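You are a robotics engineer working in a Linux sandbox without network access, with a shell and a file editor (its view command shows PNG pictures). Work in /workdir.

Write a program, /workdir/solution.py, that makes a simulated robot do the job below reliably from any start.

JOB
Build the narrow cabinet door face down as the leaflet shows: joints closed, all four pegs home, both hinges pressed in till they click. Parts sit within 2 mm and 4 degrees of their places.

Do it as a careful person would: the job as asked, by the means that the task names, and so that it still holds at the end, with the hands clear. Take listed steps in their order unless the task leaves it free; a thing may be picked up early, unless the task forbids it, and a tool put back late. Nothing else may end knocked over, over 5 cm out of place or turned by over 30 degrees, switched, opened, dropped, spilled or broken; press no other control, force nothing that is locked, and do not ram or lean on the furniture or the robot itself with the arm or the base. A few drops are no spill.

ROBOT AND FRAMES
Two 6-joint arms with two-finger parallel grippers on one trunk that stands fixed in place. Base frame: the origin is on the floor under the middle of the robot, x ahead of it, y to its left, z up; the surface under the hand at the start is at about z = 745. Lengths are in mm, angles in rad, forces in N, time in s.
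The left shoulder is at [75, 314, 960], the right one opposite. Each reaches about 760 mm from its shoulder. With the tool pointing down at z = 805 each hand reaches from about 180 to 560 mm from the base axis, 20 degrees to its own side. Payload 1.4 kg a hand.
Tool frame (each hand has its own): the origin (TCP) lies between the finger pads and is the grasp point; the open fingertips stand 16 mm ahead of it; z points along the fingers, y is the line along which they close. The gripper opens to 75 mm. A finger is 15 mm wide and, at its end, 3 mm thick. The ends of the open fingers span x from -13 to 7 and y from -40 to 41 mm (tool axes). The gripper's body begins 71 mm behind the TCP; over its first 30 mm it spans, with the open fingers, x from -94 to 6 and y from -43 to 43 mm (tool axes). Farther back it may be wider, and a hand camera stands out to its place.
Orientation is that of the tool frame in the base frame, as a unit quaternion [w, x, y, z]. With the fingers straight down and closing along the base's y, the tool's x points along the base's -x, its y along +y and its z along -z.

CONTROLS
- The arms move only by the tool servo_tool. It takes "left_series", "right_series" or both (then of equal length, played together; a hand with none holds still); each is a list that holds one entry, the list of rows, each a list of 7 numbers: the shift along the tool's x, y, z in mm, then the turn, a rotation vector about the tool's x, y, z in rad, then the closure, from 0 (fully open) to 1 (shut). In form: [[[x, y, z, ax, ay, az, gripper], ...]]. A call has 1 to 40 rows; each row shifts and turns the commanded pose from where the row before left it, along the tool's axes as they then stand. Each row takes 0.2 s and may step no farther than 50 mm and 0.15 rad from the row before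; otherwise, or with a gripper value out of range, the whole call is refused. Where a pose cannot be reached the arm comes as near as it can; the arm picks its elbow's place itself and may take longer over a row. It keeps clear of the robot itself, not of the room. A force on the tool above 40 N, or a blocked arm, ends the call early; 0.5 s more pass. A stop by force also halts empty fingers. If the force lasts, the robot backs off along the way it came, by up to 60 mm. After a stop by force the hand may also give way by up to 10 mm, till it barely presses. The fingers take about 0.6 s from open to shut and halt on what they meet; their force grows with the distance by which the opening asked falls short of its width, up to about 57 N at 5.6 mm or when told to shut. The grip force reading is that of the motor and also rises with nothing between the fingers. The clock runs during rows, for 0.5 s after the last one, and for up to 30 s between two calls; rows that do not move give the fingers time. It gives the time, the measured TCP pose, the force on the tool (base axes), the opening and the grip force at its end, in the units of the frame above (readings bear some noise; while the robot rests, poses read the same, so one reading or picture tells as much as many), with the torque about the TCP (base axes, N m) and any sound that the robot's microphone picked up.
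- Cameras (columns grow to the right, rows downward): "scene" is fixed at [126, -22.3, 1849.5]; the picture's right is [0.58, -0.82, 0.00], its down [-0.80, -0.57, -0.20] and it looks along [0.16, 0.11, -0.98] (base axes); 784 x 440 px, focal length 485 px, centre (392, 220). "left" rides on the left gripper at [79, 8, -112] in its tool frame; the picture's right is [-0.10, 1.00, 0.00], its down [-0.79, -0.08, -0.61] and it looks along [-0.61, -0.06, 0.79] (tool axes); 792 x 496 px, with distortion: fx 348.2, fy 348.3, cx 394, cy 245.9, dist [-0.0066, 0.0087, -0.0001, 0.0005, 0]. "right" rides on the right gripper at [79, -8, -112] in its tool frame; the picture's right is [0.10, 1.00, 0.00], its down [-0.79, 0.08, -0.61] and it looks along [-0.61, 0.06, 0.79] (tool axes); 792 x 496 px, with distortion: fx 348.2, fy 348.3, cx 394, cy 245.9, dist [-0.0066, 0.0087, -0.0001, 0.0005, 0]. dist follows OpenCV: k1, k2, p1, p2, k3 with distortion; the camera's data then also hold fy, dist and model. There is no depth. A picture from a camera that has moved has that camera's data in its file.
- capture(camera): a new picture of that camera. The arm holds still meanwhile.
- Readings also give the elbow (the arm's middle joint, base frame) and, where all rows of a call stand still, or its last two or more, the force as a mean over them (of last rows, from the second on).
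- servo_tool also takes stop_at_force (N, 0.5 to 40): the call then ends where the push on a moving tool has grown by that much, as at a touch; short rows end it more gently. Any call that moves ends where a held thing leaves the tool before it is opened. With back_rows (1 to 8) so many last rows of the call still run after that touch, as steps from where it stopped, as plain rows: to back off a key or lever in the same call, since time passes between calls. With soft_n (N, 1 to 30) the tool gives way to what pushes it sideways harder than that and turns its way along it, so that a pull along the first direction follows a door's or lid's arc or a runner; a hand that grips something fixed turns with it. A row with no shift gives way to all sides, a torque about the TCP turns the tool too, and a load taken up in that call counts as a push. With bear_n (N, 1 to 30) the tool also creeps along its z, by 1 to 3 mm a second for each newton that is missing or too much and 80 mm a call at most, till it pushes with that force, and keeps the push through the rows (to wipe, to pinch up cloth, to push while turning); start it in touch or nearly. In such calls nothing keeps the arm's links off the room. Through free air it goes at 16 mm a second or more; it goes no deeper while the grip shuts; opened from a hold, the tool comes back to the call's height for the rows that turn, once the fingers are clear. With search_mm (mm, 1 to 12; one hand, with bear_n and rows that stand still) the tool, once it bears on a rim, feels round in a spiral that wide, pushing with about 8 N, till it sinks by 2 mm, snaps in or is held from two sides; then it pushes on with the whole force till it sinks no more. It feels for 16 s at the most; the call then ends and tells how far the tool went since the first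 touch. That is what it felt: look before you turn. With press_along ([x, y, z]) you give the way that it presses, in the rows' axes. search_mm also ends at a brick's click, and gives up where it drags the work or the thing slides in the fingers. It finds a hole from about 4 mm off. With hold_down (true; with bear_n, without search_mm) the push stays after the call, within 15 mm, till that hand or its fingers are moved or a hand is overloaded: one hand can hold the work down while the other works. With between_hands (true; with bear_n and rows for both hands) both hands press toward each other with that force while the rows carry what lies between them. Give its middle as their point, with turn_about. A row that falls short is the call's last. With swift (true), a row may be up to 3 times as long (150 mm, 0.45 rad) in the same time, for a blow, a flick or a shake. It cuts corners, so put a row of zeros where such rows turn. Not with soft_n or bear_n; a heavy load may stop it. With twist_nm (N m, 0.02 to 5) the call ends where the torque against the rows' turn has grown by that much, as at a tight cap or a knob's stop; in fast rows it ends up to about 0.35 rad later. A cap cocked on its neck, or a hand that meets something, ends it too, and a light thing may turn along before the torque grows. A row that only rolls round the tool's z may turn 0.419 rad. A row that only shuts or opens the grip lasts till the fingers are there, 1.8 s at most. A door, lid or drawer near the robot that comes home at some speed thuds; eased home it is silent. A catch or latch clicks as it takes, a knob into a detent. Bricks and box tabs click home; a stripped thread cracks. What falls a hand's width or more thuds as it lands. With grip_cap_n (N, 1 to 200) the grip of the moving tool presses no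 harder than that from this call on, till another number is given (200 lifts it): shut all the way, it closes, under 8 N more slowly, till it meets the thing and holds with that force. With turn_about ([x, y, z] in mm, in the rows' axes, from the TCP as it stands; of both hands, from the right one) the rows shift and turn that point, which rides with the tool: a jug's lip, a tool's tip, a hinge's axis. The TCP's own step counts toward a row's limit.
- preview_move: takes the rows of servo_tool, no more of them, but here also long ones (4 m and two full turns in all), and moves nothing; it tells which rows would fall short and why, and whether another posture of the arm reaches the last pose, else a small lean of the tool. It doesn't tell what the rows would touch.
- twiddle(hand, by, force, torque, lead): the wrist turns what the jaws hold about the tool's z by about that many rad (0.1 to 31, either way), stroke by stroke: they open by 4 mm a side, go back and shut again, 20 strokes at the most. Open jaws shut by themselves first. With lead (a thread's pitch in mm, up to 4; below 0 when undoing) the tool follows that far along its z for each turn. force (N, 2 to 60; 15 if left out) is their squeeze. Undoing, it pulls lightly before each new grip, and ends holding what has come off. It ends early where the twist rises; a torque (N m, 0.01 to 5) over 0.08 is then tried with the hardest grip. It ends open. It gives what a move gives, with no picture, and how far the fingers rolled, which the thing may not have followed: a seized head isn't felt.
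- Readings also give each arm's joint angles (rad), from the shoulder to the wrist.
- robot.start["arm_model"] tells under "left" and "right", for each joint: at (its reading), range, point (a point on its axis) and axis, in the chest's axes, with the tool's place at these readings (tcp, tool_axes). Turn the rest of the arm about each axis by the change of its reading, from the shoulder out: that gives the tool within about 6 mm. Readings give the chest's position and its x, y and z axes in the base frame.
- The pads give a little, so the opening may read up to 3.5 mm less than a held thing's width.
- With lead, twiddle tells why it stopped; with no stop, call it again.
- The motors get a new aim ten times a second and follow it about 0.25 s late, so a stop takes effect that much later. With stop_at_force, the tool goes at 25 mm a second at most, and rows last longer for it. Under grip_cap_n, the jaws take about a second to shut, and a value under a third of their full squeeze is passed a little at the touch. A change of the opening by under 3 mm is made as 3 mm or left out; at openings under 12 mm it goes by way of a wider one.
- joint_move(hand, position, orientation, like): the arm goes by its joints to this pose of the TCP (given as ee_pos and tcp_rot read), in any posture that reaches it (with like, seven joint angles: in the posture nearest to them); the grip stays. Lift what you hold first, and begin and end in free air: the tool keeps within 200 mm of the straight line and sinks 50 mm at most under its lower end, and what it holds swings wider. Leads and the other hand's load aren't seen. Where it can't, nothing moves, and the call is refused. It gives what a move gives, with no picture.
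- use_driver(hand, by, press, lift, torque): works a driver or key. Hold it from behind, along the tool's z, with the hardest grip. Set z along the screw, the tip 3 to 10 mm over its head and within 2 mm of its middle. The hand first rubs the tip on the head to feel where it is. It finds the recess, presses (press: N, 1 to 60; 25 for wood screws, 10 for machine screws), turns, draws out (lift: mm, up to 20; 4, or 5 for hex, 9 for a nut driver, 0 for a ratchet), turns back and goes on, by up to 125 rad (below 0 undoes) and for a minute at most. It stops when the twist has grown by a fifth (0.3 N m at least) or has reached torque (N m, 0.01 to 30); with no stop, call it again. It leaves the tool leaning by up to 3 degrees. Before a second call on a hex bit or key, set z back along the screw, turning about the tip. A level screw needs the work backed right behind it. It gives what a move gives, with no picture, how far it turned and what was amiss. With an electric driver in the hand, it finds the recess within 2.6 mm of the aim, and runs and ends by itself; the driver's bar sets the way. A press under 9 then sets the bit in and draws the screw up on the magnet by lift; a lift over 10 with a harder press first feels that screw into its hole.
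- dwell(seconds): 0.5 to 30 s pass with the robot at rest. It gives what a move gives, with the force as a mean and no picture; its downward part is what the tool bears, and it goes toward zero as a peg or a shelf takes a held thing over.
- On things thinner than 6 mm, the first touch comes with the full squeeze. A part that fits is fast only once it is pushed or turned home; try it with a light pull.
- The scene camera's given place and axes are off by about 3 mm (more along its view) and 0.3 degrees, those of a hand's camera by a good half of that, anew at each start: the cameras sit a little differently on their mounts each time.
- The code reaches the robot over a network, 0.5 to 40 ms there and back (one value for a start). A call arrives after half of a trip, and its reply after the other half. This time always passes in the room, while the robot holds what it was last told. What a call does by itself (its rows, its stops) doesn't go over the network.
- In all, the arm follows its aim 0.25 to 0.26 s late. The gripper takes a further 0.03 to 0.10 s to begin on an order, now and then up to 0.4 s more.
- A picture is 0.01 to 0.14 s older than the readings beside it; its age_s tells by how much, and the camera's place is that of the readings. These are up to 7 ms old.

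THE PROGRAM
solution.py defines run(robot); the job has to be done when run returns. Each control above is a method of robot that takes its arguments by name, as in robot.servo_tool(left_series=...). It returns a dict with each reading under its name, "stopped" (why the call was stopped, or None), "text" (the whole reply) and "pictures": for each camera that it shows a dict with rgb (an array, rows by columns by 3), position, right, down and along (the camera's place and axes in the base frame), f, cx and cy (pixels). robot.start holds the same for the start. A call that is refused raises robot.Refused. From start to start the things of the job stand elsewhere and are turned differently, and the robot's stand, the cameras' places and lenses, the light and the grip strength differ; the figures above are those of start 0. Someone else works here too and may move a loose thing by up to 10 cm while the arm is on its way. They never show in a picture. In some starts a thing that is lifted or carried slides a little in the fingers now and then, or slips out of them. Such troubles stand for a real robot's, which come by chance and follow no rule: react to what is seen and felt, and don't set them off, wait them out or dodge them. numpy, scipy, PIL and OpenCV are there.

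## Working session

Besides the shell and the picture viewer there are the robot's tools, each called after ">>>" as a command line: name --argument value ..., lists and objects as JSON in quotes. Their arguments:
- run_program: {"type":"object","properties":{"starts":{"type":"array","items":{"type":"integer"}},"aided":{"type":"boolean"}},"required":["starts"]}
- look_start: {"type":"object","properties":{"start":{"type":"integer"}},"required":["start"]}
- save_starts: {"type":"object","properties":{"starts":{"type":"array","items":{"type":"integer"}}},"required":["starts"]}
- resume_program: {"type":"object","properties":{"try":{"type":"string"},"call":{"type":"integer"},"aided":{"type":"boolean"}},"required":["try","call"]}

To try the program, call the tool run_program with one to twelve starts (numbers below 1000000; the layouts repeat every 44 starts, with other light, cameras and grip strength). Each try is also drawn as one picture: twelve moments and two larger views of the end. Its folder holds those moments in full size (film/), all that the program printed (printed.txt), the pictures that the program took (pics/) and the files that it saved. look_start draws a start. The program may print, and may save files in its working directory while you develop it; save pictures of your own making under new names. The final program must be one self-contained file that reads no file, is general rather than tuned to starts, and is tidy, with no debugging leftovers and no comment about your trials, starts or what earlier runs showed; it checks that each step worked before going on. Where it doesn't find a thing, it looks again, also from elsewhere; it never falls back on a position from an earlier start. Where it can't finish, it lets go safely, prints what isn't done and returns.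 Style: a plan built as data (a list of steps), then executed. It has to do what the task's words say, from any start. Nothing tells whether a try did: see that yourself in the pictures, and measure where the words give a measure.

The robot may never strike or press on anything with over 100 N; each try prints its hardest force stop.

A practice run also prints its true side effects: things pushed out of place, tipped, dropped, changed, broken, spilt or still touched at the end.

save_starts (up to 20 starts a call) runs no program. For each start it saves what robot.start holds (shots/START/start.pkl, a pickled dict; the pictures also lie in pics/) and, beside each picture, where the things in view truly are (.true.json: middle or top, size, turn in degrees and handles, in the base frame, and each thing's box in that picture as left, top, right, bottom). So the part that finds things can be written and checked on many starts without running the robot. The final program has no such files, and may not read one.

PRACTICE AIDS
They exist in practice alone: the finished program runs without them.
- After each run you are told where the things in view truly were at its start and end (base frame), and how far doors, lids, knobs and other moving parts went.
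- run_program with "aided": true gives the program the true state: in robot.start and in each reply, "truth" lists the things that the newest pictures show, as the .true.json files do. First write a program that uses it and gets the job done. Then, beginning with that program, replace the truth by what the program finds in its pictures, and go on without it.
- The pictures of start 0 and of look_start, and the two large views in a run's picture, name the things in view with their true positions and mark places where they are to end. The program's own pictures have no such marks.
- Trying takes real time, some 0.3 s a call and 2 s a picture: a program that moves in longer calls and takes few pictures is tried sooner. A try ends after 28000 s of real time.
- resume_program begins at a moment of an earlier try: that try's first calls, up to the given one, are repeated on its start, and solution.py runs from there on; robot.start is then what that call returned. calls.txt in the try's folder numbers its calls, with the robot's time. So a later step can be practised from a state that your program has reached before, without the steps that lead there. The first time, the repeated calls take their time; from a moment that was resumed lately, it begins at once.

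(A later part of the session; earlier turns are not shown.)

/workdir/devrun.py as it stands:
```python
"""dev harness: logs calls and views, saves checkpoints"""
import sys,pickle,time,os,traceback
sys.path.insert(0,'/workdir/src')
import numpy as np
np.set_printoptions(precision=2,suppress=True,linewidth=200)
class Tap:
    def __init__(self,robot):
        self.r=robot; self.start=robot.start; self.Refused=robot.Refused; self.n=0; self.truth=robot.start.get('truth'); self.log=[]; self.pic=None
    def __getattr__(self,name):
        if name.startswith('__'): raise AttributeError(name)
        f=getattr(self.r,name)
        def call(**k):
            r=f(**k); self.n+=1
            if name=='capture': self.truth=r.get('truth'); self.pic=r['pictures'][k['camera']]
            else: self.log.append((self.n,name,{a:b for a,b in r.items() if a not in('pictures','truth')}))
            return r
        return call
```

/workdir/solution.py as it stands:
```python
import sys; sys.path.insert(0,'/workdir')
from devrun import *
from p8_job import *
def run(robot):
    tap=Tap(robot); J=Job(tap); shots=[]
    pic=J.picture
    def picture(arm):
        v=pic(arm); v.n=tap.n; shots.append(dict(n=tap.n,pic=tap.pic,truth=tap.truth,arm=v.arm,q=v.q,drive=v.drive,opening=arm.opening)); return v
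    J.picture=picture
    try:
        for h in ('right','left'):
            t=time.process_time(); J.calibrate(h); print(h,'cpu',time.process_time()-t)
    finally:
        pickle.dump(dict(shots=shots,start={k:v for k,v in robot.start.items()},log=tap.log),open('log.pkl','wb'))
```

```bash
cd /workdir && ls && wc -l src/* && cat solution.py devrun.py && cat src/p1_geometry.py src/p2_shapes.py
```

```text
__pycache__
dev.py
devrun.py
kin.py
mont.py
old
pics
runs
shapes.py
shots
solution.py
src
start0
truth.py
v
vis.py
      0 src/__pycache__
    148 src/p1_geometry.py
    146 src/p2_shapes.py
    157 src/p3_vision.py
    123 src/p4_chart.py
    146 src/p5_arm.py
    267 src/p6_shop.py
     52 src/p7_parts.py
     50 src/p8_job.py
   1089 totalwc: src/__pycache__: Is a directory
```

```bash
cd /workdir && cat src/p3_vision.py src/p4_chart.py
```

```text
from p2_shapes import *
# ---------------------------------------------------------------- pictures


def camera_pose(picture):
    U, _, V = np.linalg.svd(np.c_[picture['right'], picture['down'], picture['along']])
    return pose(U @ V, picture['position'])


class View:
    """A hand camera's picture, with the places of the camera and of the hand that hides a part of it."""

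    def __init__(self, picture, opening):
        self.focal = np.array([picture['f'], picture.get('fy', picture['f'])])
        self.centre = np.array([picture['cx'], picture['cy']])
        self.distortion = np.array(picture.get('dist', np.zeros(5)), float)
        self.colour = cv2.GaussianBlur(picture['rgb'].astype(np.float32), (0, 0), 0.8)
        self.grey = self.colour @ np.float32([0.3, 0.3, 0.4])
        self.slopes = slopes(self.grey, 1.5)
        self.hand = hand_body(opening).solids[:3]
        self.camera = self.tool = np.eye(4)

    @property
    def eye(self):
        return self.camera[:3, 3]

    def project(self, points):
        C = apply(inv(self.camera), points)
        x, y = C[..., 0] / np.maximum(C[..., 2], 1), C[..., 1] / np.maximum(C[..., 2], 1)
        k1, k2, p1, p2, k3 = self.distortion
        r = np.minimum(x * x + y * y, 2.5)
        g = 1 + r * (k1 + r * (k2 + r * k3))
        bent = [x * g + 2 * p1 * x * y + p2 * (r + 2 * x * x), y * g + p1 * (r + 2 * y * y) + 2 * p2 * x * y]
        return np.stack(bent, -1) * self.focal + self.centre

    def rays(self, pixels):
        K = np.array([[self.focal[0], 0, self.centre[0]], [0, self.focal[1], self.centre[1]], [0, 0, 1]])
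        flat = cv2.undistortPoints(np.array(pixels, float).reshape(-1, 1, 2), K, self.distortion)[:, 0]
        return unit(np.c_[flat, np.ones(len(flat))] @ self.camera[:3, :3].T)

    def shows(self, points, others=(), grow=1.5):
        """Which points lie in the picture, behind neither the hand nor the other (place, solids)."""
        pixels = self.project(points)
        ok = ((pixels > 4) & (pixels < np.array(self.grey.shape[::-1]) - 5)).all(1)
        ok &= (points - self.eye) @ self.camera[:3, 2] > 15
        for T, solids in [(self.tool, self.hand), *others]:
            local = inv(T)
            for s in solids:
                ok[ok] = ~s.hides(apply(local, self.eye), apply(local, points[ok]), grow)
        return ok

    def sample(self, pixels, image=None):
        pixels = np.float32(pixels)
        return cv2.remap(self.grey if image is None else image, pixels[..., 0], pixels[..., 1], cv2.INTER_LINEAR,
                         borderMode=cv2.BORDER_REPLICATE)


def slopes(grey, blur, soft=3.0):
    """The gradient of a picture, with strong edges cut down to length one."""
    grey = cv2.GaussianBlur(grey, (0, 0), blur)
    G = np.stack([cv2.Sobel(grey, cv2.CV_32F, 1, 0), cv2.Sobel(grey, cv2.CV_32F, 0, 1)], -1) / 8
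    return G / (np.linalg.norm(G, axis=2, keepdims=True) + soft)


def contour(view, shape, T, others=()):
    """The shape's edge points in view: indices, pixels, normals, whether these point to the light, and their share of all."""
    index, light = shape.seen_from(apply(inv(T), view.eye))
    points = apply(T, shape.edge[index])
    ok = view.shows(points, others)
    index, light, points = index[ok], light[ok], points[ok]
    pixels = view.project(points)
    along = view.project(points + 0.2 * shape.tangent[index] @ T[:3, :3].T) - pixels
    normals = unit(along[:, ::-1] * (1, -1))
    side = ((view.project(points + 0.2 * light @ T[:3, :3].T) - pixels) * normals).sum(1)
    signed = (abs(side) > 1e-4) & (shape.bright | (shape.kind[index] == Shape.HOLE))
    return index, pixels, normals * np.where(side < 0, -1, 1)[:, None], signed, ok.sum() / max(1, len(ok))


def nearest_edges(view, pixels, normals, signed, reach):
    """For each point, how far along its normal the picture has an edge, and how clear that is."""
    steps = np.arange(-reach - 1.5, reach + 1.6, 0.5)
    profile = view.sample(pixels[:, None] + steps[None, :, None] * normals[:, None])
    rise = (profile[:, 4:] - profile[:, :-4]) / np.sqrt((profile[:, 4:] + profile[:, :-4]) / 200 + 0.15)
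    rise, steps = np.where(signed[:, None], np.maximum(rise, -0.25 * rise), abs(rise)), steps[2:-2]
    middle = rise[:, 1:-1]
    peaks = (middle >= rise[:, :-2]) & (middle > rise[:, 2:])
    merit = np.where(peaks, middle / (middle + 25) * np.exp(-0.5 * (steps[1:-1] / (0.8 * reach)) ** 2), 0)
    k, rows = merit.argmax(1) + 1, np.arange(len(pixels))
    a, b, c = rise[rows, k - 1], rise[rows, k], rise[rows, k + 1]
    offset = steps[k] + 0.25 * np.clip((a - c) / np.minimum(a - 2 * b + c, -1e-6), -2, 2)
    return offset, np.where(merit.max(1) > 0, np.clip((b - 4) / 16, 0, 1), 0)


class Fit:
    """A shape's place in a picture; info and pull are the curvature and the slope of the edges' evidence there."""

    def __init__(self, T, score=0.0, count=0, shown=0.0, info=np.zeros((6, 6)), pull=np.zeros(6)):
        self.T, self.score, self.count, self.shown, self.info, self.pull = T, score, count, shown, info, pull


def refine(view, shape, T, prior, spread, others=(), reaches=(7, 5, 3, 2, 2)):
    """Draws the shape from T onto the picture's edges, held to prior by the covariance spread."""
    held = np.zeros((7, 7))
    held[:6, :6], held[6, 6] = np.linalg.inv(spread), 16.0
    bloom = 0.0
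    for reach in reaches:
        index, pixels, normals, signed, shown = contour(view, shape, T, others)
        if len(index) < 12:
            return Fit(T)
        offset, strength = nearest_edges(view, pixels, normals, signed, reach)
        found = pixels + offset[:, None] * normals
        for _ in range(3):
            points = apply(T, shape.edge[index])
            pixels = view.project(points)
            moves = np.stack([((view.project(points + 0.1 * axis) - pixels) * normals).sum(1) * 10 for axis in np.eye(3)], 1)
            J = np.c_[moves, np.cross(points - T[:3, 3], moves), -1.0 * signed]
            miss = ((found - pixels) * normals).sum(1) + bloom * signed
            weight = 0.4 * strength / (1 + (miss / (0.22 * reach)) ** 2) ** 2
            H = J.T @ (J * weight[:, None])
            step = np.linalg.solve(H + held, J.T @ (weight * miss) - held @ np.r_[gap(prior, T), bloom])
            T, bloom = nudge(T, step), bloom + step[6]
    score = (strength * np.exp(-0.5 * ((miss - J @ step) / 0.9) ** 2)).mean()
    info = H[:6, :6] - np.outer(H[:6, 6], H[6, :6]) / (H[6, 6] + held[6, 6])
    return Fit(T, score, len(index), shown, info, held[:6, :6] @ gap(prior, T))


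def slide(view, shape, T, reach, others=(), keep=2, share=0.0):
    """The best matches, as (merit, place), of the shape shifted across the picture by up to reach pixels."""
    index, pixels, normals, signed, shown = contour(view, shape, T, others)
    if len(index) < 12 or shown < share:
        return []
    some = np.unique(np.linspace(0, len(index) - 1, 140).astype(int))
    u, v = np.round(pixels[some]).astype(int).T[:, :, None, None]
    shifts = np.arange(-reach, reach + 1, 2)
    height, width = view.grey.shape
    G = view.slopes[np.clip(v + shifts[:, None], 0, height - 1), np.clip(u + shifts, 0, width - 1)]
    n = np.float32(normals[some])[:, None, None]
    match = G[..., 0] * n[..., 0] + G[..., 1] * n[..., 1]
    merit = (np.where(signed[some, None, None], np.maximum(match, 0), match) ** 2).mean(0)
    rows, columns = np.nonzero(merit >= cv2.dilate(merit, np.ones((5, 5))))
    middle = apply(T, shape.edge[index].mean(0))
    pixel, matches = view.project(middle), []
    for k in np.argsort(-merit[rows, columns])[:keep]:
        a, b = view.rays([pixel, pixel + (shifts[columns[k]], shifts[rows[k]])])
        matches.append((merit[rows[k], columns[k]], pose(T[:3, :3], T[:3, 3] + (b - a) * np.linalg.norm(middle - view.eye))))
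    return matches


def locate(view, shape, guesses, spread, reach, others=(), keep=3):
    """The best fit of the shape near any of the guessed places."""
    matches = [(merit, T, guess) for guess in guesses for merit, T in slide(view, shape, guess, reach, others, min(keep, 3))]
    fits = [refine(view, shape, T, guess, spread, others) for _, T, guess in sorted(matches, key=lambda m: -m[0])[:keep]]
    return max(fits, key=lambda fit: fit.score, default=Fit(guesses[0]))


def variances(*sigmas):
    return np.diag(np.square(np.array(sigmas, float)))
from p3_vision import *
# ---------------------------------------------------------------- where the arms and the things truly are

OFFSETS, WANDER, PLAY, SAG, BASE, FLANGE, MOUNT = (slice(6 * k, 6 * k + 6) for k in range(7))
ARM_SIGMA = np.r_[0.02, 0.04, 0.04, 0.05, 0.04, 0.04,
                  0.0007, 0.001, 0.001, 0.0015, 0.0015, 0.0015,
                  [0.003] * 6,
                  0.01, 0.02, 0.02, 0.02, 0.01, 0.005,
                  5, 5, 7, 0.015, 0.015, 0.003,
                  2.5, 2.5, 2.5, 0.015, 0.015, 0.02,
                  1.2, 1.2, 1.2, 0.002, 0.002, 0.002]
FIT_NOISE = variances(0.12, 0.12, 0.2, 0.002, 0.002, 0.001)


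class Chart:
    """A Kalman filter over the errors of both arms and the places of the things that their cameras see."""

    def __init__(self, start):
        self.mount = {hand: inv(forward(hand, read_joints(start, hand))) @ camera_pose(start['pictures'][hand]) for hand in SIDE}
        self.errors = {hand: np.zeros(len(ARM_SIGMA)) for hand in SIDE}
        for errors in self.errors.values():
            errors[PLAY] = -0.002
        self.slots = {hand: np.arange(len(ARM_SIGMA)) + k * len(ARM_SIGMA) for k, hand in enumerate(SIDE)}
        self.P = np.diag(np.tile(ARM_SIGMA, 2) ** 2)
        self.things = []

    def frames(self, hand, q, drive):
        """The true tool and camera at the joint readings q; drive tells which way each joint was last driven."""
        x, L = self.errors[hand], links(hand, q)
        out = [np.hypot(*(F[:2, 3] - L[0][:2, 3])) for F in L]
        load = np.r_[q[0] - 0.4, (out[4] - 350) / 300, (out[4] - out[2] - 200) / 300, (out[6] - out[3]) / 300, q[4], q[5] - 0.4]
        true = q + x[OFFSETS] + x[WANDER] + x[PLAY] * drive + x[SAG] * load
        shoulder = at(*L[0][:3, 3])
        tool = nudge(shoulder, x[BASE]) @ inv(shoulder) @ forward(hand, true) @ nudge(np.eye(4), x[FLANGE])
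        return tool, tool @ nudge(self.mount[hand], x[MOUNT]), true, load

    def tool(self, hand, q, drive=0.0):
        return self.frames(hand, q, drive)[0]

    def joints(self, hand, T, drive=0.0):
        """The joint readings at which the tool truly is at T, or None."""
        q = inverse(hand, T)
        q = np.array([0, 0.9, 1.0, 0.5, 0, 0]) if q is None else q
        for _ in range(3):
            q = inverse(hand, forward(hand, q) @ inv(self.tool(hand, q, drive)) @ T)
            if q is None:
                return None
        return q

    def sensitivity(self, hand, q, drive, point):
        """How a point that rides with the camera moves with each error of the arm."""
        tool, camera, true, load = self.frames(hand, q, drive)
        J = jacobian(hand, true, point + forward(hand, true)[:3, 3] - tool[:3, 3])

        def rigid(origin, R):
            return np.hstack([np.vstack([R, np.zeros((3, 3))]), levers([origin] * 3, R.T, point)])

        return np.hstack([J, J, J * drive, J * load, rigid(links(hand, q)[0], np.eye(3)), rigid(tool, tool[:3, :3]),
                          rigid(camera, tool[:3, :3])])

    def travelled(self, hand, distance):
        """The part of the error that belongs to a posture fades as the arm leaves it."""
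        kept, index = np.exp(-distance / 0.8), self.slots[hand][WANDER]
        self.errors[hand][WANDER] *= kept
        self.P[index] *= kept
        self.P[:, index] *= kept
        self.P[index, index] += (1 - kept ** 2) * ARM_SIGMA[WANDER] ** 2

    def put(self, thing, T, spread):
        """Forgets what was known of the thing's place."""
        if thing not in self.things:
            self.things.append(thing)
            self.slots[thing] = len(self.P) + np.arange(6)
            self.P = np.pad(self.P, (0, 6))
        index = self.slots[thing]
        thing.T = T
        self.P[index] = self.P[:, index] = 0
        self.P[np.ix_(index, index)] = spread

    def tie(self, thing, other, spread):
        """Puts the thing where the other one is, as uncertain as that and by spread more."""
        self.put(thing, other.T, spread)
        copy = np.eye(len(self.P))
        copy[self.slots[thing], self.slots[other]] = 1
        self.P = copy @ self.P @ copy.T

    def loosen(self, thing, spread):
        self.P[np.ix_(self.slots[thing], self.slots[thing])] += spread

    def relation(self, view, thing):
        J = np.zeros((6, len(self.P)))
        J[:, self.slots[view.arm]] = -self.sensitivity(view.arm, view.q, view.drive, thing.T[:3, 3])
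        J[:, self.slots[thing]] = np.eye(6)
        return J

    def spread(self, view, thing):
        """The covariance of the thing's place as seen from this view's camera."""
        J = self.relation(view, thing)
        return J @ self.P @ J.T + FIT_NOISE

    def aim(self, view):
        view.tool, view.camera = self.frames(view.arm, view.q, view.drive)[:2]

    def surprise(self, view, thing, fit):
        """How many standard deviations the fit lies from what was expected."""
        S = self.spread(view, thing)
        shift = S @ np.linalg.solve(fit.info @ S + np.eye(6), fit.info @ gap(thing.T, fit.T) + fit.pull)
        return np.sqrt(shift @ np.linalg.solve(S, shift))

    def update(self, view, thing, fit):
        seen, done = inv(view.camera) @ fit.T, np.zeros(len(self.P))
        for _ in range(3):
            J = self.relation(view, thing)
            gain = self.P @ J.T @ np.linalg.inv(fit.info @ (J @ self.P @ J.T + FIT_NOISE) + np.eye(6))
            step = gain @ (fit.info @ (gap(thing.T, view.camera @ seen) + J @ done) + fit.pull) - done
            done += step
            for hand in SIDE:
                self.errors[hand] += step[self.slots[hand]]
            for other in self.things:
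                other.T = nudge(other.T, step[self.slots[other]])
            self.aim(view)
        self.P -= gain @ fit.info @ J @ self.P
        self.P = (self.P + self.P.T) / 2
```

```bash
cd /workdir && cat src/p5_arm.py src/p6_shop.py
```

```text
from p4_chart import *
# ---------------------------------------------------------------- driving one arm

FRICTION = np.array([0.008, 0.027, 0.016, 0.015, 0.012, 0.015])
SCATTER = np.array([0.0015, 0.003, 0.004, 0.002, 0.0013, 0.002])
SUBSETS = [np.array(bits, bool) for bits in itertools.product((0, 1), repeat=6)]


class Arm:
    """Moves a soft arm by its joints' aims, which are set ahead of the goal by the friction and by the force wanted."""

    def __init__(self, robot, hand, chart):
        self.robot, self.hand, self.chart = robot, hand, chart
        self.reply = robot.start
        self.q = read_joints(self.reply, hand)
        self.aim, self.strain = self.q.copy(), np.zeros(6)
        self.friction, self.bias = FRICTION.copy(), np.zeros(6)
        self.closure, self.load = 0.0, None
        self.in_step, self.heard = True, ''

    @property
    def drive(self):
        return np.clip((self.aim - self.q - self.bias) / self.friction, -1, 1)

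    @property
    def tool(self):
        return self.chart.tool(self.hand, self.q, self.drive)

    @property
    def opening(self):
        return self.reply[self.hand + '_opening']

    @property
    def force(self):
        """What the tool presses with."""
        return -np.array(self.reply.get(self.hand + '_mean force', self.reply[self.hand + '_ft_force']))

    def joints(self, T, margin=0.06):
        """The joints for the true tool pose T, or None where that leaves too little room to press and correct."""
        q = self.chart.joints(self.hand, T)
        if q is None or q[2] < 0.5 or (q < JOINT_LOW + margin).any() or (q > JOINT_HIGH - margin).any():
            return None
        return q

    def take_in(self, reply):
        q = read_joints(reply, self.hand)
        self.chart.travelled(self.hand, np.linalg.norm(q - self.q))
        self.reply, self.q = reply, q
        self.heard += str(reply.get('sound', ''))

    def send(self, aims, rest=2, pace=35.0, **options):
        """Plays the aims as rows; returns whether all of them ran."""
        rows, here = [], forward(self.hand, self.aim)
        for aim in aims:
            start, aim = self.aim, np.clip(aim, JOINT_LOW + 0.005, JOINT_HIGH - 0.005)
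            move = gap(here, forward(self.hand, aim))
            count = int(max(np.linalg.norm(move[:3]) / pace, np.linalg.norm(move[3:]) / 0.11, abs(aim - start).max() / 0.15)) + 1
            for k in range(1, count + 1):
                there = forward(self.hand, start + (aim - start) * k / count)
                step = inv(here) @ there
                rows.append([*map(float, step[:3, 3]), *map(float, rotvec(step)), self.closure])
                here = there
            self.aim = aim
        rows += [[0.0] * 6 + [self.closure]] * rest
        for first in range(0, len(rows), 40):
            self.take_in(self.robot.servo_tool(**{self.hand + '_series': [rows[first:first + 40]]}, **options))
            if self.reply['stopped']:
                self.aim, self.strain, self.in_step = self.q.copy(), np.zeros(6), False
                return False
        return True

    def resync(self):
        """Makes the commanded pose known again; the hand has to be in free air."""
        T = forward(self.hand, self.q)
        x, y, z, w = Rotation.from_matrix(T[:3, :3]).as_quat()
        aim = self.q.copy()
        try:
            self.take_in(self.robot.joint_move(hand=self.hand, position=T[:3, 3].tolist(), orientation=[w, x, y, z],
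                                               like=self.reply[self.hand + '_joint angles']))
        except self.robot.Refused:
            return
        self.aim, self.strain, self.bias, self.in_step = aim, np.zeros(6), np.zeros(6), True

    def grip(self, opening, rest=4):
        self.closure = float(np.clip(1 - opening / 75, 0, 1))
        self.send([], rest)

    def strain_for(self, force, point):
        """How far the aims have to lead for the tool to press with force at a point of the tool frame."""
        J = jacobian(self.hand, self.q, apply(forward(self.hand, self.q), point))
        return J[:3].T @ np.array(force, float) / 1000 / STIFFNESS

    def follow(self, path, force=None, point=(0, 0, 0), free=True, rest=2, pace=35.0):
        """Runs along a list of joint positions, pressing with force; in free air it learns the friction."""
        play = self.chart.errors[self.hand][PLAY]
        before, last, way = self.q.copy(), self.q + play * self.drive, np.zeros(6)
        aim, old, aims = self.aim - self.strain, self.strain, []
        self.strain = np.zeros(6) if force is None else self.strain_for(force, point)
        for k, q in enumerate(path):
            moves = abs(q - last) > 0.0012
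            way, last = np.where(moves, np.sign(q - last), way), np.where(moves, q, last)
            aim = np.where(moves, q + (self.friction - play) * way + self.bias, aim)
            aims.append(aim + old + (self.strain - old) * min(1, (k + 1) / min(len(path), 4)))
        if not self.send(aims, rest, pace):
            raise Setback('the %s arm was stopped: %s' % (self.hand, self.reply['stopped']))
        if free:
            miss = np.clip(self.aim - self.strain - self.q - self.bias - self.friction * way, -0.012, 0.012) * (way != 0)
            miss = np.where((abs(self.q - before) > 0.002) | (miss * way > 0), miss, 0)
            self.bias += 0.45 * miss
            self.friction = np.clip(self.friction + 0.12 * miss * way, 0.5 * FRICTION, 2 * FRICTION)

    def line(self, T, start=None, step=8.0):
        """The joint positions along the straight way to the true tool pose T."""
        start = self.tool if start is None else start
        move = gap(start, T)
        count = int(max(np.linalg.norm(move[:3]) / step, np.linalg.norm(move[3:]) / (0.005 * step))) + 1
        path = [self.joints(nudge(start, move * k / count), 0.01) for k in range(1, count + 1)]
        if any(q is None for q in path):
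            raise Setback('the %s arm cannot reach that far' % self.hand)
        return path

    def straight(self, T, step=8.0, **how):
        self.follow(self.line(T, step=step), **how)

    def miss(self, T, point=(0, 0, 0)):
        tool = self.tool
        return np.r_[apply(T, point) - apply(tool, point), rotvec(T[:3, :3] @ tool[:3, :3].T)]

    def settle(self, T, tolerance, point=(0, 0, 0), tries=6, **how):
        """Corrects until a point of the tool is within tolerance of its place, by as few and as fine joints as will do."""
        tolerance = np.array(tolerance, float)
        for _ in range(tries):
            miss = self.miss(T, point) / tolerance
            if abs(miss).max() <= 1:
                return True
            J = jacobian(self.hand, self.q, apply(forward(self.hand, self.q), point)) / tolerance[:, None]
            options = []
            for used in SUBSETS[1:]:
                A = J[:, used]
                step = np.zeros(6)
                step[used] = np.linalg.solve(A.T @ A + 100 * np.eye(used.sum()), A.T @ miss)
                options.append((np.sum((miss - J @ step) ** 2) + 0.3 * np.sum((A * SCATTER[used]) ** 2), step))
            step = min(options, key=lambda option: option[0])[1]
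            goal = self.q + self.chart.errors[self.hand][PLAY] * self.drive + step
            self.follow([goal], point=point, pace=6.0, **how)
        return abs(self.miss(T, point) / tolerance).max() <= 1
from p5_arm import *
# ---------------------------------------------------------------- the things on the bench, and looking at them

FLAT = variances(15, 15, 0.1, 0.001, 0.001, 0.15)
LOOSE = variances(15, 15, 4, 0.08, 0.08, 0.15)
STIRRED = variances(2, 2, 0, 0, 0, 0.015)
SIGHT_LINE = unit(np.array([-0.36, 0.0, 0.93]))


class Thing:
    """A part: its shape, the ways it can rest, the ways it can be gripped, and what is known of it."""

    def __init__(self, name, shape, least, rests=(), turns=1, grips=()):
        self.name, self.shape, self.least, self.rests, self.turns, self.grips = name, shape, least, rests, turns, grips
        self.T, self.known, self.joined, self.groove = None, False, False, 0.0


class Shop:
    """Both arms and all things: finds the things and moves the arms between them."""

    def __init__(self, robot, things):
        self.robot, self.things = robot, things
        self.chart = Chart(robot.start)
        self.arms = [Arm(robot, hand, self.chart) for hand in ('right', 'left')]
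        self.bench = Thing('bench', BENCH, 0.3)
        self.bench.T = at(440, 50, BOARD_Z)
        self.parked = set()

    # ---- room to move

    def resting(self, *but):
        held = [arm.load for arm in self.arms]
        return [thing for thing in self.things if thing.known and thing not in held and thing not in but]

    def obstacles(self, *but):
        fixed = [(self.bench.T, body) for body in (BENCH, LEAFLET, TABLE, BESIDE_BOARD)] + [(np.eye(4), SHELF)]
        return fixed + [(thing.T, thing.shape) for thing in self.resting(*but)]

    @staticmethod
    def room(body, T, obstacles, enough=30.0):
        for place, other in obstacles:
            enough = clearance(body, T, other, place, enough) if enough > 0 else enough
        return enough

    def headroom(self, arm, q, obstacles, enough):
        tool = self.chart.tool(arm.hand, q)
        room = self.room(hand_body(arm.opening), tool, obstacles, enough)
        return self.room(arm.load.shape, tool @ arm.load.in_hand, obstacles, room) if arm.load else room

    def sweep(self, arm, start, end):
        """Joint positions from start to end, with the tool's height changing evenly."""
        A, B = self.chart.tool(arm.hand, start), self.chart.tool(arm.hand, end)
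        count = int(max(np.linalg.norm(B[:3, 3] - A[:3, 3]) / 22, abs(end - start).max() / 0.08)) + 1
        path = []
        for t in np.arange(1, count + 1) / count:
            q = start + (end - start) * t
            T = self.chart.tool(arm.hand, q)
            level = arm.joints(raised(T, A[2, 3] + t * (B[2, 3] - A[2, 3]) - T[2, 3]), 0.01)
            path.append(q if level is None or abs(level - q).max() > 0.5 else level)
        return path

    def routes(self, arm, goal):
        A, B = arm.tool, self.chart.tool(arm.hand, goal)
        low, high = sorted([A[2, 3], B[2, 3]])
        for height in (low, high, high + 30, high + 60, high + 100, high + 150):
            tops = [self.chart.joints(arm.hand, raised(T, max(0, height - T[2, 3]))) for T in (A, B)]
            if tops[0] is None or tops[1] is None:
                continue
            yield [arm.q, tops[0], tops[1], goal]
            middle = self.chart.tool(arm.hand, (tops[0] + tops[1]) / 2)
            for x in (350, 420, 290):
                via = arm.joints(pose(middle[:3, :3], (x, middle[1, 3], max(height, middle[2, 3]))))
                if via is not None:
                    yield [arm.q, tops[0], via, tops[1], goal]

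    def travel(self, arm, goal):
        for other in self.arms:
            if other is not arm:
                self.park(other)
        self.parked.discard(arm.hand)
        self.cross(arm, goal)

    def cross(self, arm, goal, margin=14.0):
        """Moves the arm to the joints goal by the lowest way that keeps clear of everything."""
        obstacles = self.obstacles() + [(other.tool, hand_body(75)) for other in self.arms if other is not arm]
        ends = [(forward(arm.hand, q)[:3, 3], self.headroom(arm, q, obstacles, margin)) for q in (arm.q, goal)]

        def clear(q):
            here = forward(arm.hand, q)[:3, 3]
            needed = min([margin] + [room - 1.5 + 0.2 * np.linalg.norm(here - end) for end, room in ends])
            return self.headroom(arm, q, obstacles, margin) >= needed - 1e-6

        for corners in self.routes(arm, goal):
            legs = [self.sweep(arm, a, b) for a, b in zip(corners, corners[1:]) if abs(a - b).max() > 0.01]
            if all(clear(q) for leg in legs for q in leg):
                path = [q for leg in legs for q in leg + leg[-1:]] + [goal]
                return arm.follow(path)
        raise Setback('no clear way for the %s arm' % arm.hand)

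    def park(self, arm):
        if arm.hand not in self.parked:
            self.cross(arm, inverse(arm.hand, pose(DOWN, (255, 335 * SIDE[arm.hand], 1000))))
            arm.resync()
            self.parked.add(arm.hand)

    # ---- looking

    def picture(self, arm):
        view = View(self.robot.capture(camera=arm.hand)['pictures'][arm.hand], arm.opening)
        view.arm, view.q, view.drive, view.seen = arm.hand, arm.q, arm.drive, {}
        view.load = [(arm.load, arm.load.in_hand)] if arm.load else []
        self.chart.aim(view)
        return view

    def screens(self, view, thing):
        """What may hide the thing in this view."""
        screens = [(other.T, other.shape.solids) for other in self.resting(thing) if self.in_the_way(view, other, thing)]
        screens += [(view.tool @ T, load.shape.solids) for load, T in view.load if load is not thing]
        screens += [(np.eye(4), SHELF.solids)]
        return screens + ([(self.bench.T, LEAFLET.solids)] if self.bench.known else [])

    @staticmethod
    def in_the_way(view, other, thing):
        if thing.T is None or not thing.known:
            return True
        (a, ra), (b, rb) = [(apply(t.T, t.shape.middle) - view.eye, t.shape.radius) for t in (other, thing)]
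        return np.linalg.norm(unit(a) - unit(b)) < 1.5 * (ra / np.linalg.norm(a) + rb / np.linalg.norm(b)) + 0.05

    def measure(self, view, thing):
        """Fits a thing near where it is expected and, if it is there, learns from it."""
        spread = self.chart.spread(view, thing)
        screens = self.screens(view, thing)
        points = apply(thing.T, thing.shape.edge[contour(view, thing.shape, thing.T, screens)[0]])
        if len(points) < 25:
            return False
        blur = 350 * np.sqrt(np.trace(spread[:3, :3])) / np.linalg.norm(points - view.eye, axis=1).mean()
        if blur < 2.5 or thing is self.bench:
            fit = refine(view, thing.shape, thing.T, thing.T, spread, screens)
        else:
            turn = 1.5 * np.sqrt(spread[5, 5])
            turns = (0, -turn, turn) if turn * thing.shape.radius > 3 else (0,)
            guesses = [nudge(thing.T, np.r_[np.zeros(5), a]) for a in turns]
            fit = locate(view, thing.shape, guesses, spread, int(min(3 * blur + 4, 100)), screens, 3)
            fit = refine(view, thing.shape, fit.T, thing.T, spread, screens, (3, 2))
        if fit.score < thing.least or fit.count < 25 or self.chart.surprise(view, thing, fit) > 6:
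            return False
        self.chart.update(view, thing, fit)
        view.seen[thing] = fit
        return True

    def look(self, arm, *wanted):
        """Takes a picture and measures the wanted things, and the larger things as landmarks."""
        view = self.picture(arm)
        marks = [thing for thing in self.resting(*wanted) if thing.shape.bright]
        marks.sort(key=lambda thing: -thing.shape.radius)
        for thing in marks[:1] + [self.bench] * self.bench.known + marks[1:] + [thing for thing in wanted if thing.known]:
            self.measure(view, thing)
        return view

    def vantages(self, arms, point, distance, toward=UP, unlike=()):
        """Free tool poses, best first, from which a hand camera sees point from about the direction toward."""
        options = []
        for arm in arms:
            azimuth = np.arctan2(point[1] - 300 * SIDE[arm.hand], point[0] - 60)
            for yaw, pitch, lean in itertools.product(range(-100, 101, 20), range(-45, 46, 15), (-30, -15, 0, 15, 30)):
                R = rz(azimuth + yaw * DEG) @ ry(pitch * DEG) @ rx(lean * DEG) @ DOWN
                back = -R @ SIGHT_LINE
                cost = np.linalg.norm(back - toward) + abs(yaw) / 500 + abs(lean) / 200 + 0.15 * (arm.hand in self.parked)
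                cost += sum(max(0, 0.6 - np.linalg.norm(R - view.tool[:3, :3]) / 2) for view in unlike)
                options.append((cost, arm, pose(R, point + back * distance - R @ self.chart.mount[arm.hand][:3, 3])))
        obstacles = self.obstacles()
        for _, arm, T in sorted(options, key=lambda option: option[0]):
            eye = apply(T, self.chart.mount[arm.hand][:3, 3])
            if T[0, 3] < 200 or SHELF.solids[0].hides(eye, point[None], 5)[0]:
                continue
            q = arm.joints(T)
            if q is not None and self.headroom(arm, q, obstacles, 25) >= 25:
                yield arm, q

    def look_at(self, point, distance, *wanted, arms=None, **where):
        for arm, q in itertools.islice(self.vantages(arms or self.arms, point, distance, **where), 4):
            try:
                self.travel(arm, q)
            except Setback:
                continue
            return self.look(arm, *wanted)
        raise Setback('no place to look from')

    # ---- finding

    def seeds(self, view, thing):
        """Places on and around the board at which the picture has edges that no known thing accounts for."""
        xs, ys = np.arange(-335, 190, 2.5), np.arange(-440, 520, 2.5)
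        X, Y = np.meshgrid(xs, ys, indexing='ij')
        points = apply(self.bench.T, np.stack([X, Y, 0 * X + 10], -1).reshape(-1, 3))
        pixels = view.project(points).reshape(*X.shape, 2)
        busy = view.sample(pixels, np.linalg.norm(view.slopes, axis=2)) > 0.55
        busy &= (np.linalg.norm(points - view.eye, axis=1) < 480).reshape(X.shape)
        rim = apply(self.bench.T, BOARD.corners[BOARD.corners[:, 2] == 0])
        known = np.zeros(view.grey.shape, np.uint8)
        for a, b in itertools.combinations(rim, 2):
            if np.linalg.norm(a - b) < 900:
                line = np.linspace(a, b, 60)
                cv2.polylines(known, [np.int32(view.project(line[(line - view.eye) @ view.camera[:3, 2] > 30]))], False, 1, 13)
        busy &= view.sample(pixels, known) == 0
        screens = [(self.bench.T, [FENCE, PEG_BLOCK])] + self.screens(view, thing)
        busy[busy] = view.shows(points[busy.ravel()], screens, 5.0)
        mass = cv2.boxFilter(np.float32(busy), -1, (13, 13), normalize=False)
        seeds = []
        while mass.max() > 10 and len(seeds) < 30:
            i, j = np.unravel_index(mass.argmax(), mass.shape)
            seeds.append(apply(self.bench.T, (xs[i], ys[j], 0)))
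            mass[np.hypot(X - xs[i], Y - ys[j]) < 36] = 0
        return seeds

    def settle_on(self, view, thing, fit, screens):
        """The fit and its spread, taken as resting level on the board wherever the picture allows that."""
        level = pose(rz(yaw_of(fit.T)), (*fit.T[:2, 3], BOARD_Z))
        on_board = BOARD.distance(apply(inv(self.bench.T), apply(level, thing.shape.middle) * (1, 1, 0) + (0, 0, BOARD_Z - 4))[None])[0] < -3
        if on_board and tilt_of(fit.T) < 0.12:
            flat = refine(view, thing.shape, level, level, FLAT + variances(0, 0, 0.6, 0.004, 0.004, 0), screens, (5, 3, 2))
            if flat.score > fit.score - 0.06:
                return pose(rz(yaw_of(flat.T)), (*flat.T[:2, 3], BOARD_Z)), FLAT
        return fit.T, LOOSE

    def candidates(self, view, thing, seeds):
        """Fits of the thing in this view, around each seed and turned every way."""
        screens, shape, matches = self.screens(view, thing), thing.shape, []
        for seed in seeds:
            reach = int(30 * 350 / np.linalg.norm(seed - view.eye))
            near = [(T, solids) for T, solids in screens if self.covers(view, T, solids, seed, shape.radius + 40)]
            found = []
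            for rest, yaws in thing.rests:
                for yaw in yaws:
                    T = at(yaw=yaw) @ rest
                    T[:2, 3] += seed[:2] - apply(T, shape.middle)[:2]
                    found += slide(view, shape, raised(T, BOARD_Z), reach, near, 1, 0.5)
            matches += sorted(found, key=lambda match: -match[0])[:3]
        fits = []
        for _, T in sorted(matches, key=lambda match: -match[0])[:14]:
            for turn in np.arange(thing.turns) * np.pi:
                guess = T @ at(yaw=turn)
                prior = raised(guess, min(thing.rests, key=lambda r: abs(r[0][2, 2] - T[2, 2]))[0][2, 3] + BOARD_Z - guess[2, 3])
                fit = refine(view, shape, guess, prior, LOOSE, screens, (9, 6, 4, 3, 2, 2))
                if fit.shown > 0.5:
                    fits.append(fit)
        return sorted(fits, key=lambda fit: -fit.score)

    @staticmethod
    def covers(view, T, solids, point, radius):
        return any(s.hides(apply(inv(T), view.eye), apply(inv(T), [point]), radius)[0] for s in solids)

    def spot(self, views, thing):
        """Searches the views for a thing whose place is not known."""
        found = []
        for view in views:
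            self.chart.aim(view)
            found += [(fit.score, view, fit) for fit in self.candidates(view, thing, self.seeds(view, thing))[:1]]
            if found and found[-1][0] > thing.least + 0.25:
                break
        score, view, fit = max(found, key=lambda f: f[0], default=(0, None, None))
        if score < thing.least:
            return False
        self.chart.put(thing, *self.settle_on(view, thing, fit, self.screens(view, thing)))
        thing.known, thing.groove = True, 0.0
        thing.known = self.measure(view, thing)
        return thing.known
```

```bash
cd /workdir && cat src/p7_parts.py src/p8_job.py dev.py mont.py truth.py; ls runs runs/011_start0
```

```text
from p6_shop import *
# ---------------------------------------------------------------- the parts and how they are gripped

FINGERTIP = np.array([3.5, 0.0, 16.0])
FINGER_AXIS = np.array([0.37, 0.0, 0.93])


class Grip:
    """A tool pose in a part's frame, with the part's width between the fingers."""

    def __init__(self, yaw, pitch, centre, depth, width, cost):
        R = rz(yaw) @ ry(pitch) @ DOWN
        self.T = pose(R, np.array(centre) + R @ (depth * FINGER_AXIS - FINGERTIP))
        self.width, self.cost = width, cost


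def flat_grips(yaw, width, height, shifts, steepest):
    """Grips from above on a part that lies on the board, with the fingertips just over the board."""
    grips = []
    for flip, pitch, shift in itertools.product((0, np.pi), np.arange(-steepest, steepest + 1, 10) * DEG, shifts):
        depth = (height - 3.5) / -(ry(pitch) @ DOWN @ FINGER_AXIS)[2]
        grips.append(Grip(yaw + flip, pitch, rz(yaw) @ (shift, 0, height), depth, width, (pitch / 0.6) ** 2 + (shift / 45) ** 2))
    return grips


def hinge_grips():
    grips = []
    for flip, pitch in itertools.product((0, np.pi), np.arange(-130, 131, 10) * DEG):
        for height, depth in ((58, 11), (56, 7), (46, 6)):
            grips.append(Grip(flip, pitch, (1, 0, height), depth, 16, (11 - depth) / 15))
    return grips


def peg_grips():
    return [Grip(yaw * DEG, pitch * DEG, (0, 0, 30.5), 7, 8, (pitch / 35) ** 2)
            for yaw in range(0, 360, 15) for pitch in range(-60, 61, 10)]


def door_parts():
    def around(span, step):
        return np.arange(0, span, step) * DEG

    level = np.eye(4)
    stile_grips = flat_grips(np.pi / 2, 52, 10, (0, -20, 20, -40, 40), 40)
    hinge_rests = [(level, around(360, 30)), (pose(ry(-105 * DEG), (0, 0, 21)), around(360, 15))]
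    parts = [Thing('bored stile', BORED_STILE, 0.55, [(level, around(180, 4))], 2, stile_grips),
             Thing('plain stile', PLAIN_STILE, 0.45, [(level, around(180, 4))], 2, stile_grips),
             Thing('panel', PANEL, 0.55, [(level, around(180, 5))], 1, flat_grips(np.pi / 2, 59, 9, (0, -20, 20), 40))]
    parts += [Thing('rail', RAIL, 0.5, [(level, around(180, 12))], 2, flat_grips(0, 52, 10, (0,), 40)) for _ in range(2)]
    parts += [Thing('hinge', HINGE, 0.4, hinge_rests, 1, hinge_grips()) for _ in range(2)]
    parts += [Thing('peg', PEG, 0.4, [(pose(ry(np.pi / 2), (0, 0, 4)), around(180, 15))], 1, peg_grips()) for _ in range(4)]
    return parts
from p7_parts import *
# ---------------------------------------------------------------- the job

PEG_STORE = [(-50, 235), (-50, 280), (0, 235), (0, 280)]


class Job(Shop):
    def __init__(self, robot):
        super().__init__(robot, door_parts())
        self.bored, self.plain, self.panel = self.things[:3]
        self.rails, self.hinges, self.pegs = self.things[3:5], self.things[5:7], self.things[7:]
        self.views = []

    def on_bench(self, x, y, z=10.0):
        return apply(self.bench.T, (x, y, z))

    def first_look(self, arm):
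        """Looks for the bored stile from high above, before anything is known of the arm's errors."""
        side = SIDE[arm.hand]
        guesses = [at(x, y, BOARD_Z, yaw) for x in (440, 500, 560, 620) for y in (-80, 50, 180) for yaw in (-0.08, 0, 0.08)]
        for x, y, z, pitch in ((370, 40 + 90 * side, 940, -25), (340, 40 + 30 * side, 980, -12), (420, 40 + 150 * side, 970, -32)):
            self.travel(arm, inverse(arm.hand, pose(ry(pitch * DEG) @ DOWN, (x, y, z))))
            view = self.picture(arm)
            fit = locate(view, BORED_STILE, guesses, variances(60, 60, 40, 0.12, 0.12, 0.12), 90, (), 12)
            fit = refine(view, BORED_STILE, fit.T, fit.T, variances(60, 60, 40, 0.12, 0.12, 0.12), (), (12, 8, 5, 3, 2, 2))
            if fit.score < 0.65 or fit.shown < 0.5:
                continue
            if not self.bored.known:
                self.chart.put(self.bored, at(*fit.T[:2, 3], BOARD_Z, yaw_of(fit.T)), FLAT + variances(60, 60, 0, 0, 0, 0))
                self.chart.tie(self.bench, self.bored, variances(1, 1, 0.05, 0.0003, 0.0003, 0.003))
                self.bored.known = self.bench.known = True
            self.chart.update(view, self.bored, fit)
            self.measure(view, self.bench)
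            return
        raise Setback('the bored stile is not to be seen')

    def calibrate(self, hand):
        arm = self.arms[hand == 'left']
        side = SIDE[hand]
        self.first_look(arm)
        views = []
        for y, distance, toward in ((40, 300, (-0.5, -0.4, 0.8)), (100, 260, (-0.4, 0.5, 0.8)), (0, 240, (-0.8, 0.2, 0.55))):
            views.append(self.look_at(self.on_bench(0, y * side), distance, arms=[arm], toward=unit(np.array(toward) * (1, side, 1)), unlike=views))
        spots = {'left': ((-190, 120), (-190, 340), (0, 360)), 'right': ((-190, -130), (-190, -300), (-50, -290))}[hand]
        for x, y in spots:
            self.views.append(self.look_at(self.on_bench(x, y), 330, arms=[arm], toward=unit(np.array([-0.3, 0, 1.0]))))

    def survey(self):
        for thing in self.things[1:7]:
            self.spot(self.views, thing)
import sys,pickle,os
sys.path.insert(0,'/workdir/src')
from p4_chart import *
from mont import mont
np.set_printoptions(precision=2,suppress=True,linewidth=190)
FR=np.array([.008,.028,.018,.016,.013,.015])
def load(run):
    L=pickle.load(open(f'/workdir/runs/{run}/log.pkl','rb')); out=[]
    for e in L:
        if 'pic' in e:
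            h=e['h']; v=View(e['pic'],e['r'][h+'_opening']); v.e=e; v.arm=h; v.q=read_joints(e['r'],h)
            v.drive=np.clip((inverse(h,e['cmd'])-v.q)/FR,-1,1); v.camera=camera_pose(e['pic']); v.tool=forward(h,v.q); out.append(v)
    return out
def start_of(s): return pickle.load(open(f'/workdir/shots/{s%44}/start.pkl','rb'))
def truth_pose(t):
    if 'hinge' in t['name']:
        R=rz(np.radians(t['yaw']+90))@ry(-np.radians(t['tilt'])); return pose(R,np.array(t['centre'])-R@(-.3,0,36))
    return at(t['centre'][0],t['centre'][1],754,np.radians(t['yaw']+90))
def draw(view,items,scale=1,crop=None,gamma=0.8,flip=True):
    im=(255*(np.clip(view.colour[:,:,::-1],0,255)/255.)**gamma).astype(np.uint8)
    x0=y0=0
    if crop is not None:
        x0,y0,x1,y1=[int(c) for c in crop]; im=cv2.copyMakeBorder(im,300,300,300,300,0)[y0+300:y1+300,x0+300:x1+300]
    im=cv2.resize(im,None,fx=scale,fy=scale,interpolation=cv2.INTER_CUBIC)
    for shape,T,col in items:
        idx,uv,n,sg,_=contour(view,shape,T)
        for u in (uv-(x0,y0)+0.5)*scale-0.5: cv2.circle(im,(int(u[0]*16),int(u[1]*16)),12,col,-1,cv2.LINE_AA,4)
    return im[::-1,::-1].copy() if flip else im
import cv2,sys,numpy as np
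def mont(files,out,cols=2,scale=1.0,crop=None,rot=False):
    ims=[]
    for f in files:
        im=cv2.imread(f) if isinstance(f,str) else f
        if crop: im=im[crop[1]:crop[3],crop[0]:crop[2]]
        if rot: im=im[::-1,::-1].copy()
        if scale!=1: im=cv2.resize(im,None,fx=scale,fy=scale,interpolation=cv2.INTER_CUBIC if scale>1 else cv2.INTER_AREA)
        if isinstance(f,str): cv2.putText(im,f.split('/')[-1][:-4],(3,14),0,0.5,(0,255,255),1)
        ims.append(im)
    h=max(i.shape[0] for i in ims);w=max(i.shape[1] for i in ims)
    ims=[cv2.copyMakeBorder(i,0,h-i.shape[0],0,w-i.shape[1],0) for i in ims]
    while len(ims)%cols: ims.append(np.zeros_like(ims[0]))
    cv2.imwrite(out,np.vstack([np.hstack(ims[i:i+cols]) for i in range(0,len(ims),cols)]))
if __name__=='__main__':
    import argparse
    a=argparse.ArgumentParser();a.add_argument('f',nargs='+');a.add_argument('-c',type=int,default=2);a.add_argument('-s',type=float,default=1);a.add_argument('-k');a.add_argument('-o',default='/workdir/v/a.png');a.add_argument('-r',action='store_true')
    a=a.parse_args()
    mont(a.f,a.o,a.c,a.s,[int(x) for x in a.k.split(',')] if a.k else None,a.r)
import json,pickle,numpy as np
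def things(s):
    out=[]
    for c in ('scene','left','right'):
        for t in json.load(open(f'/workdir/shots/{s}/pics/000_{c}.true.json'))['things']:
            if not any(o['name']==t['name'] and o['centre']==t['centre'] for o in out): out.append(t)
    return out
runs:
004_start5
005_start0
006_start0
006_start12
006_start27
007_start16
007_start31
007_start7
008_start0
009_start0
009_start12
010_start0
011_start0

runs/011_start0:
calls.txt
film
film.png
log.pkl
pics
printed.txt
solution.py
```

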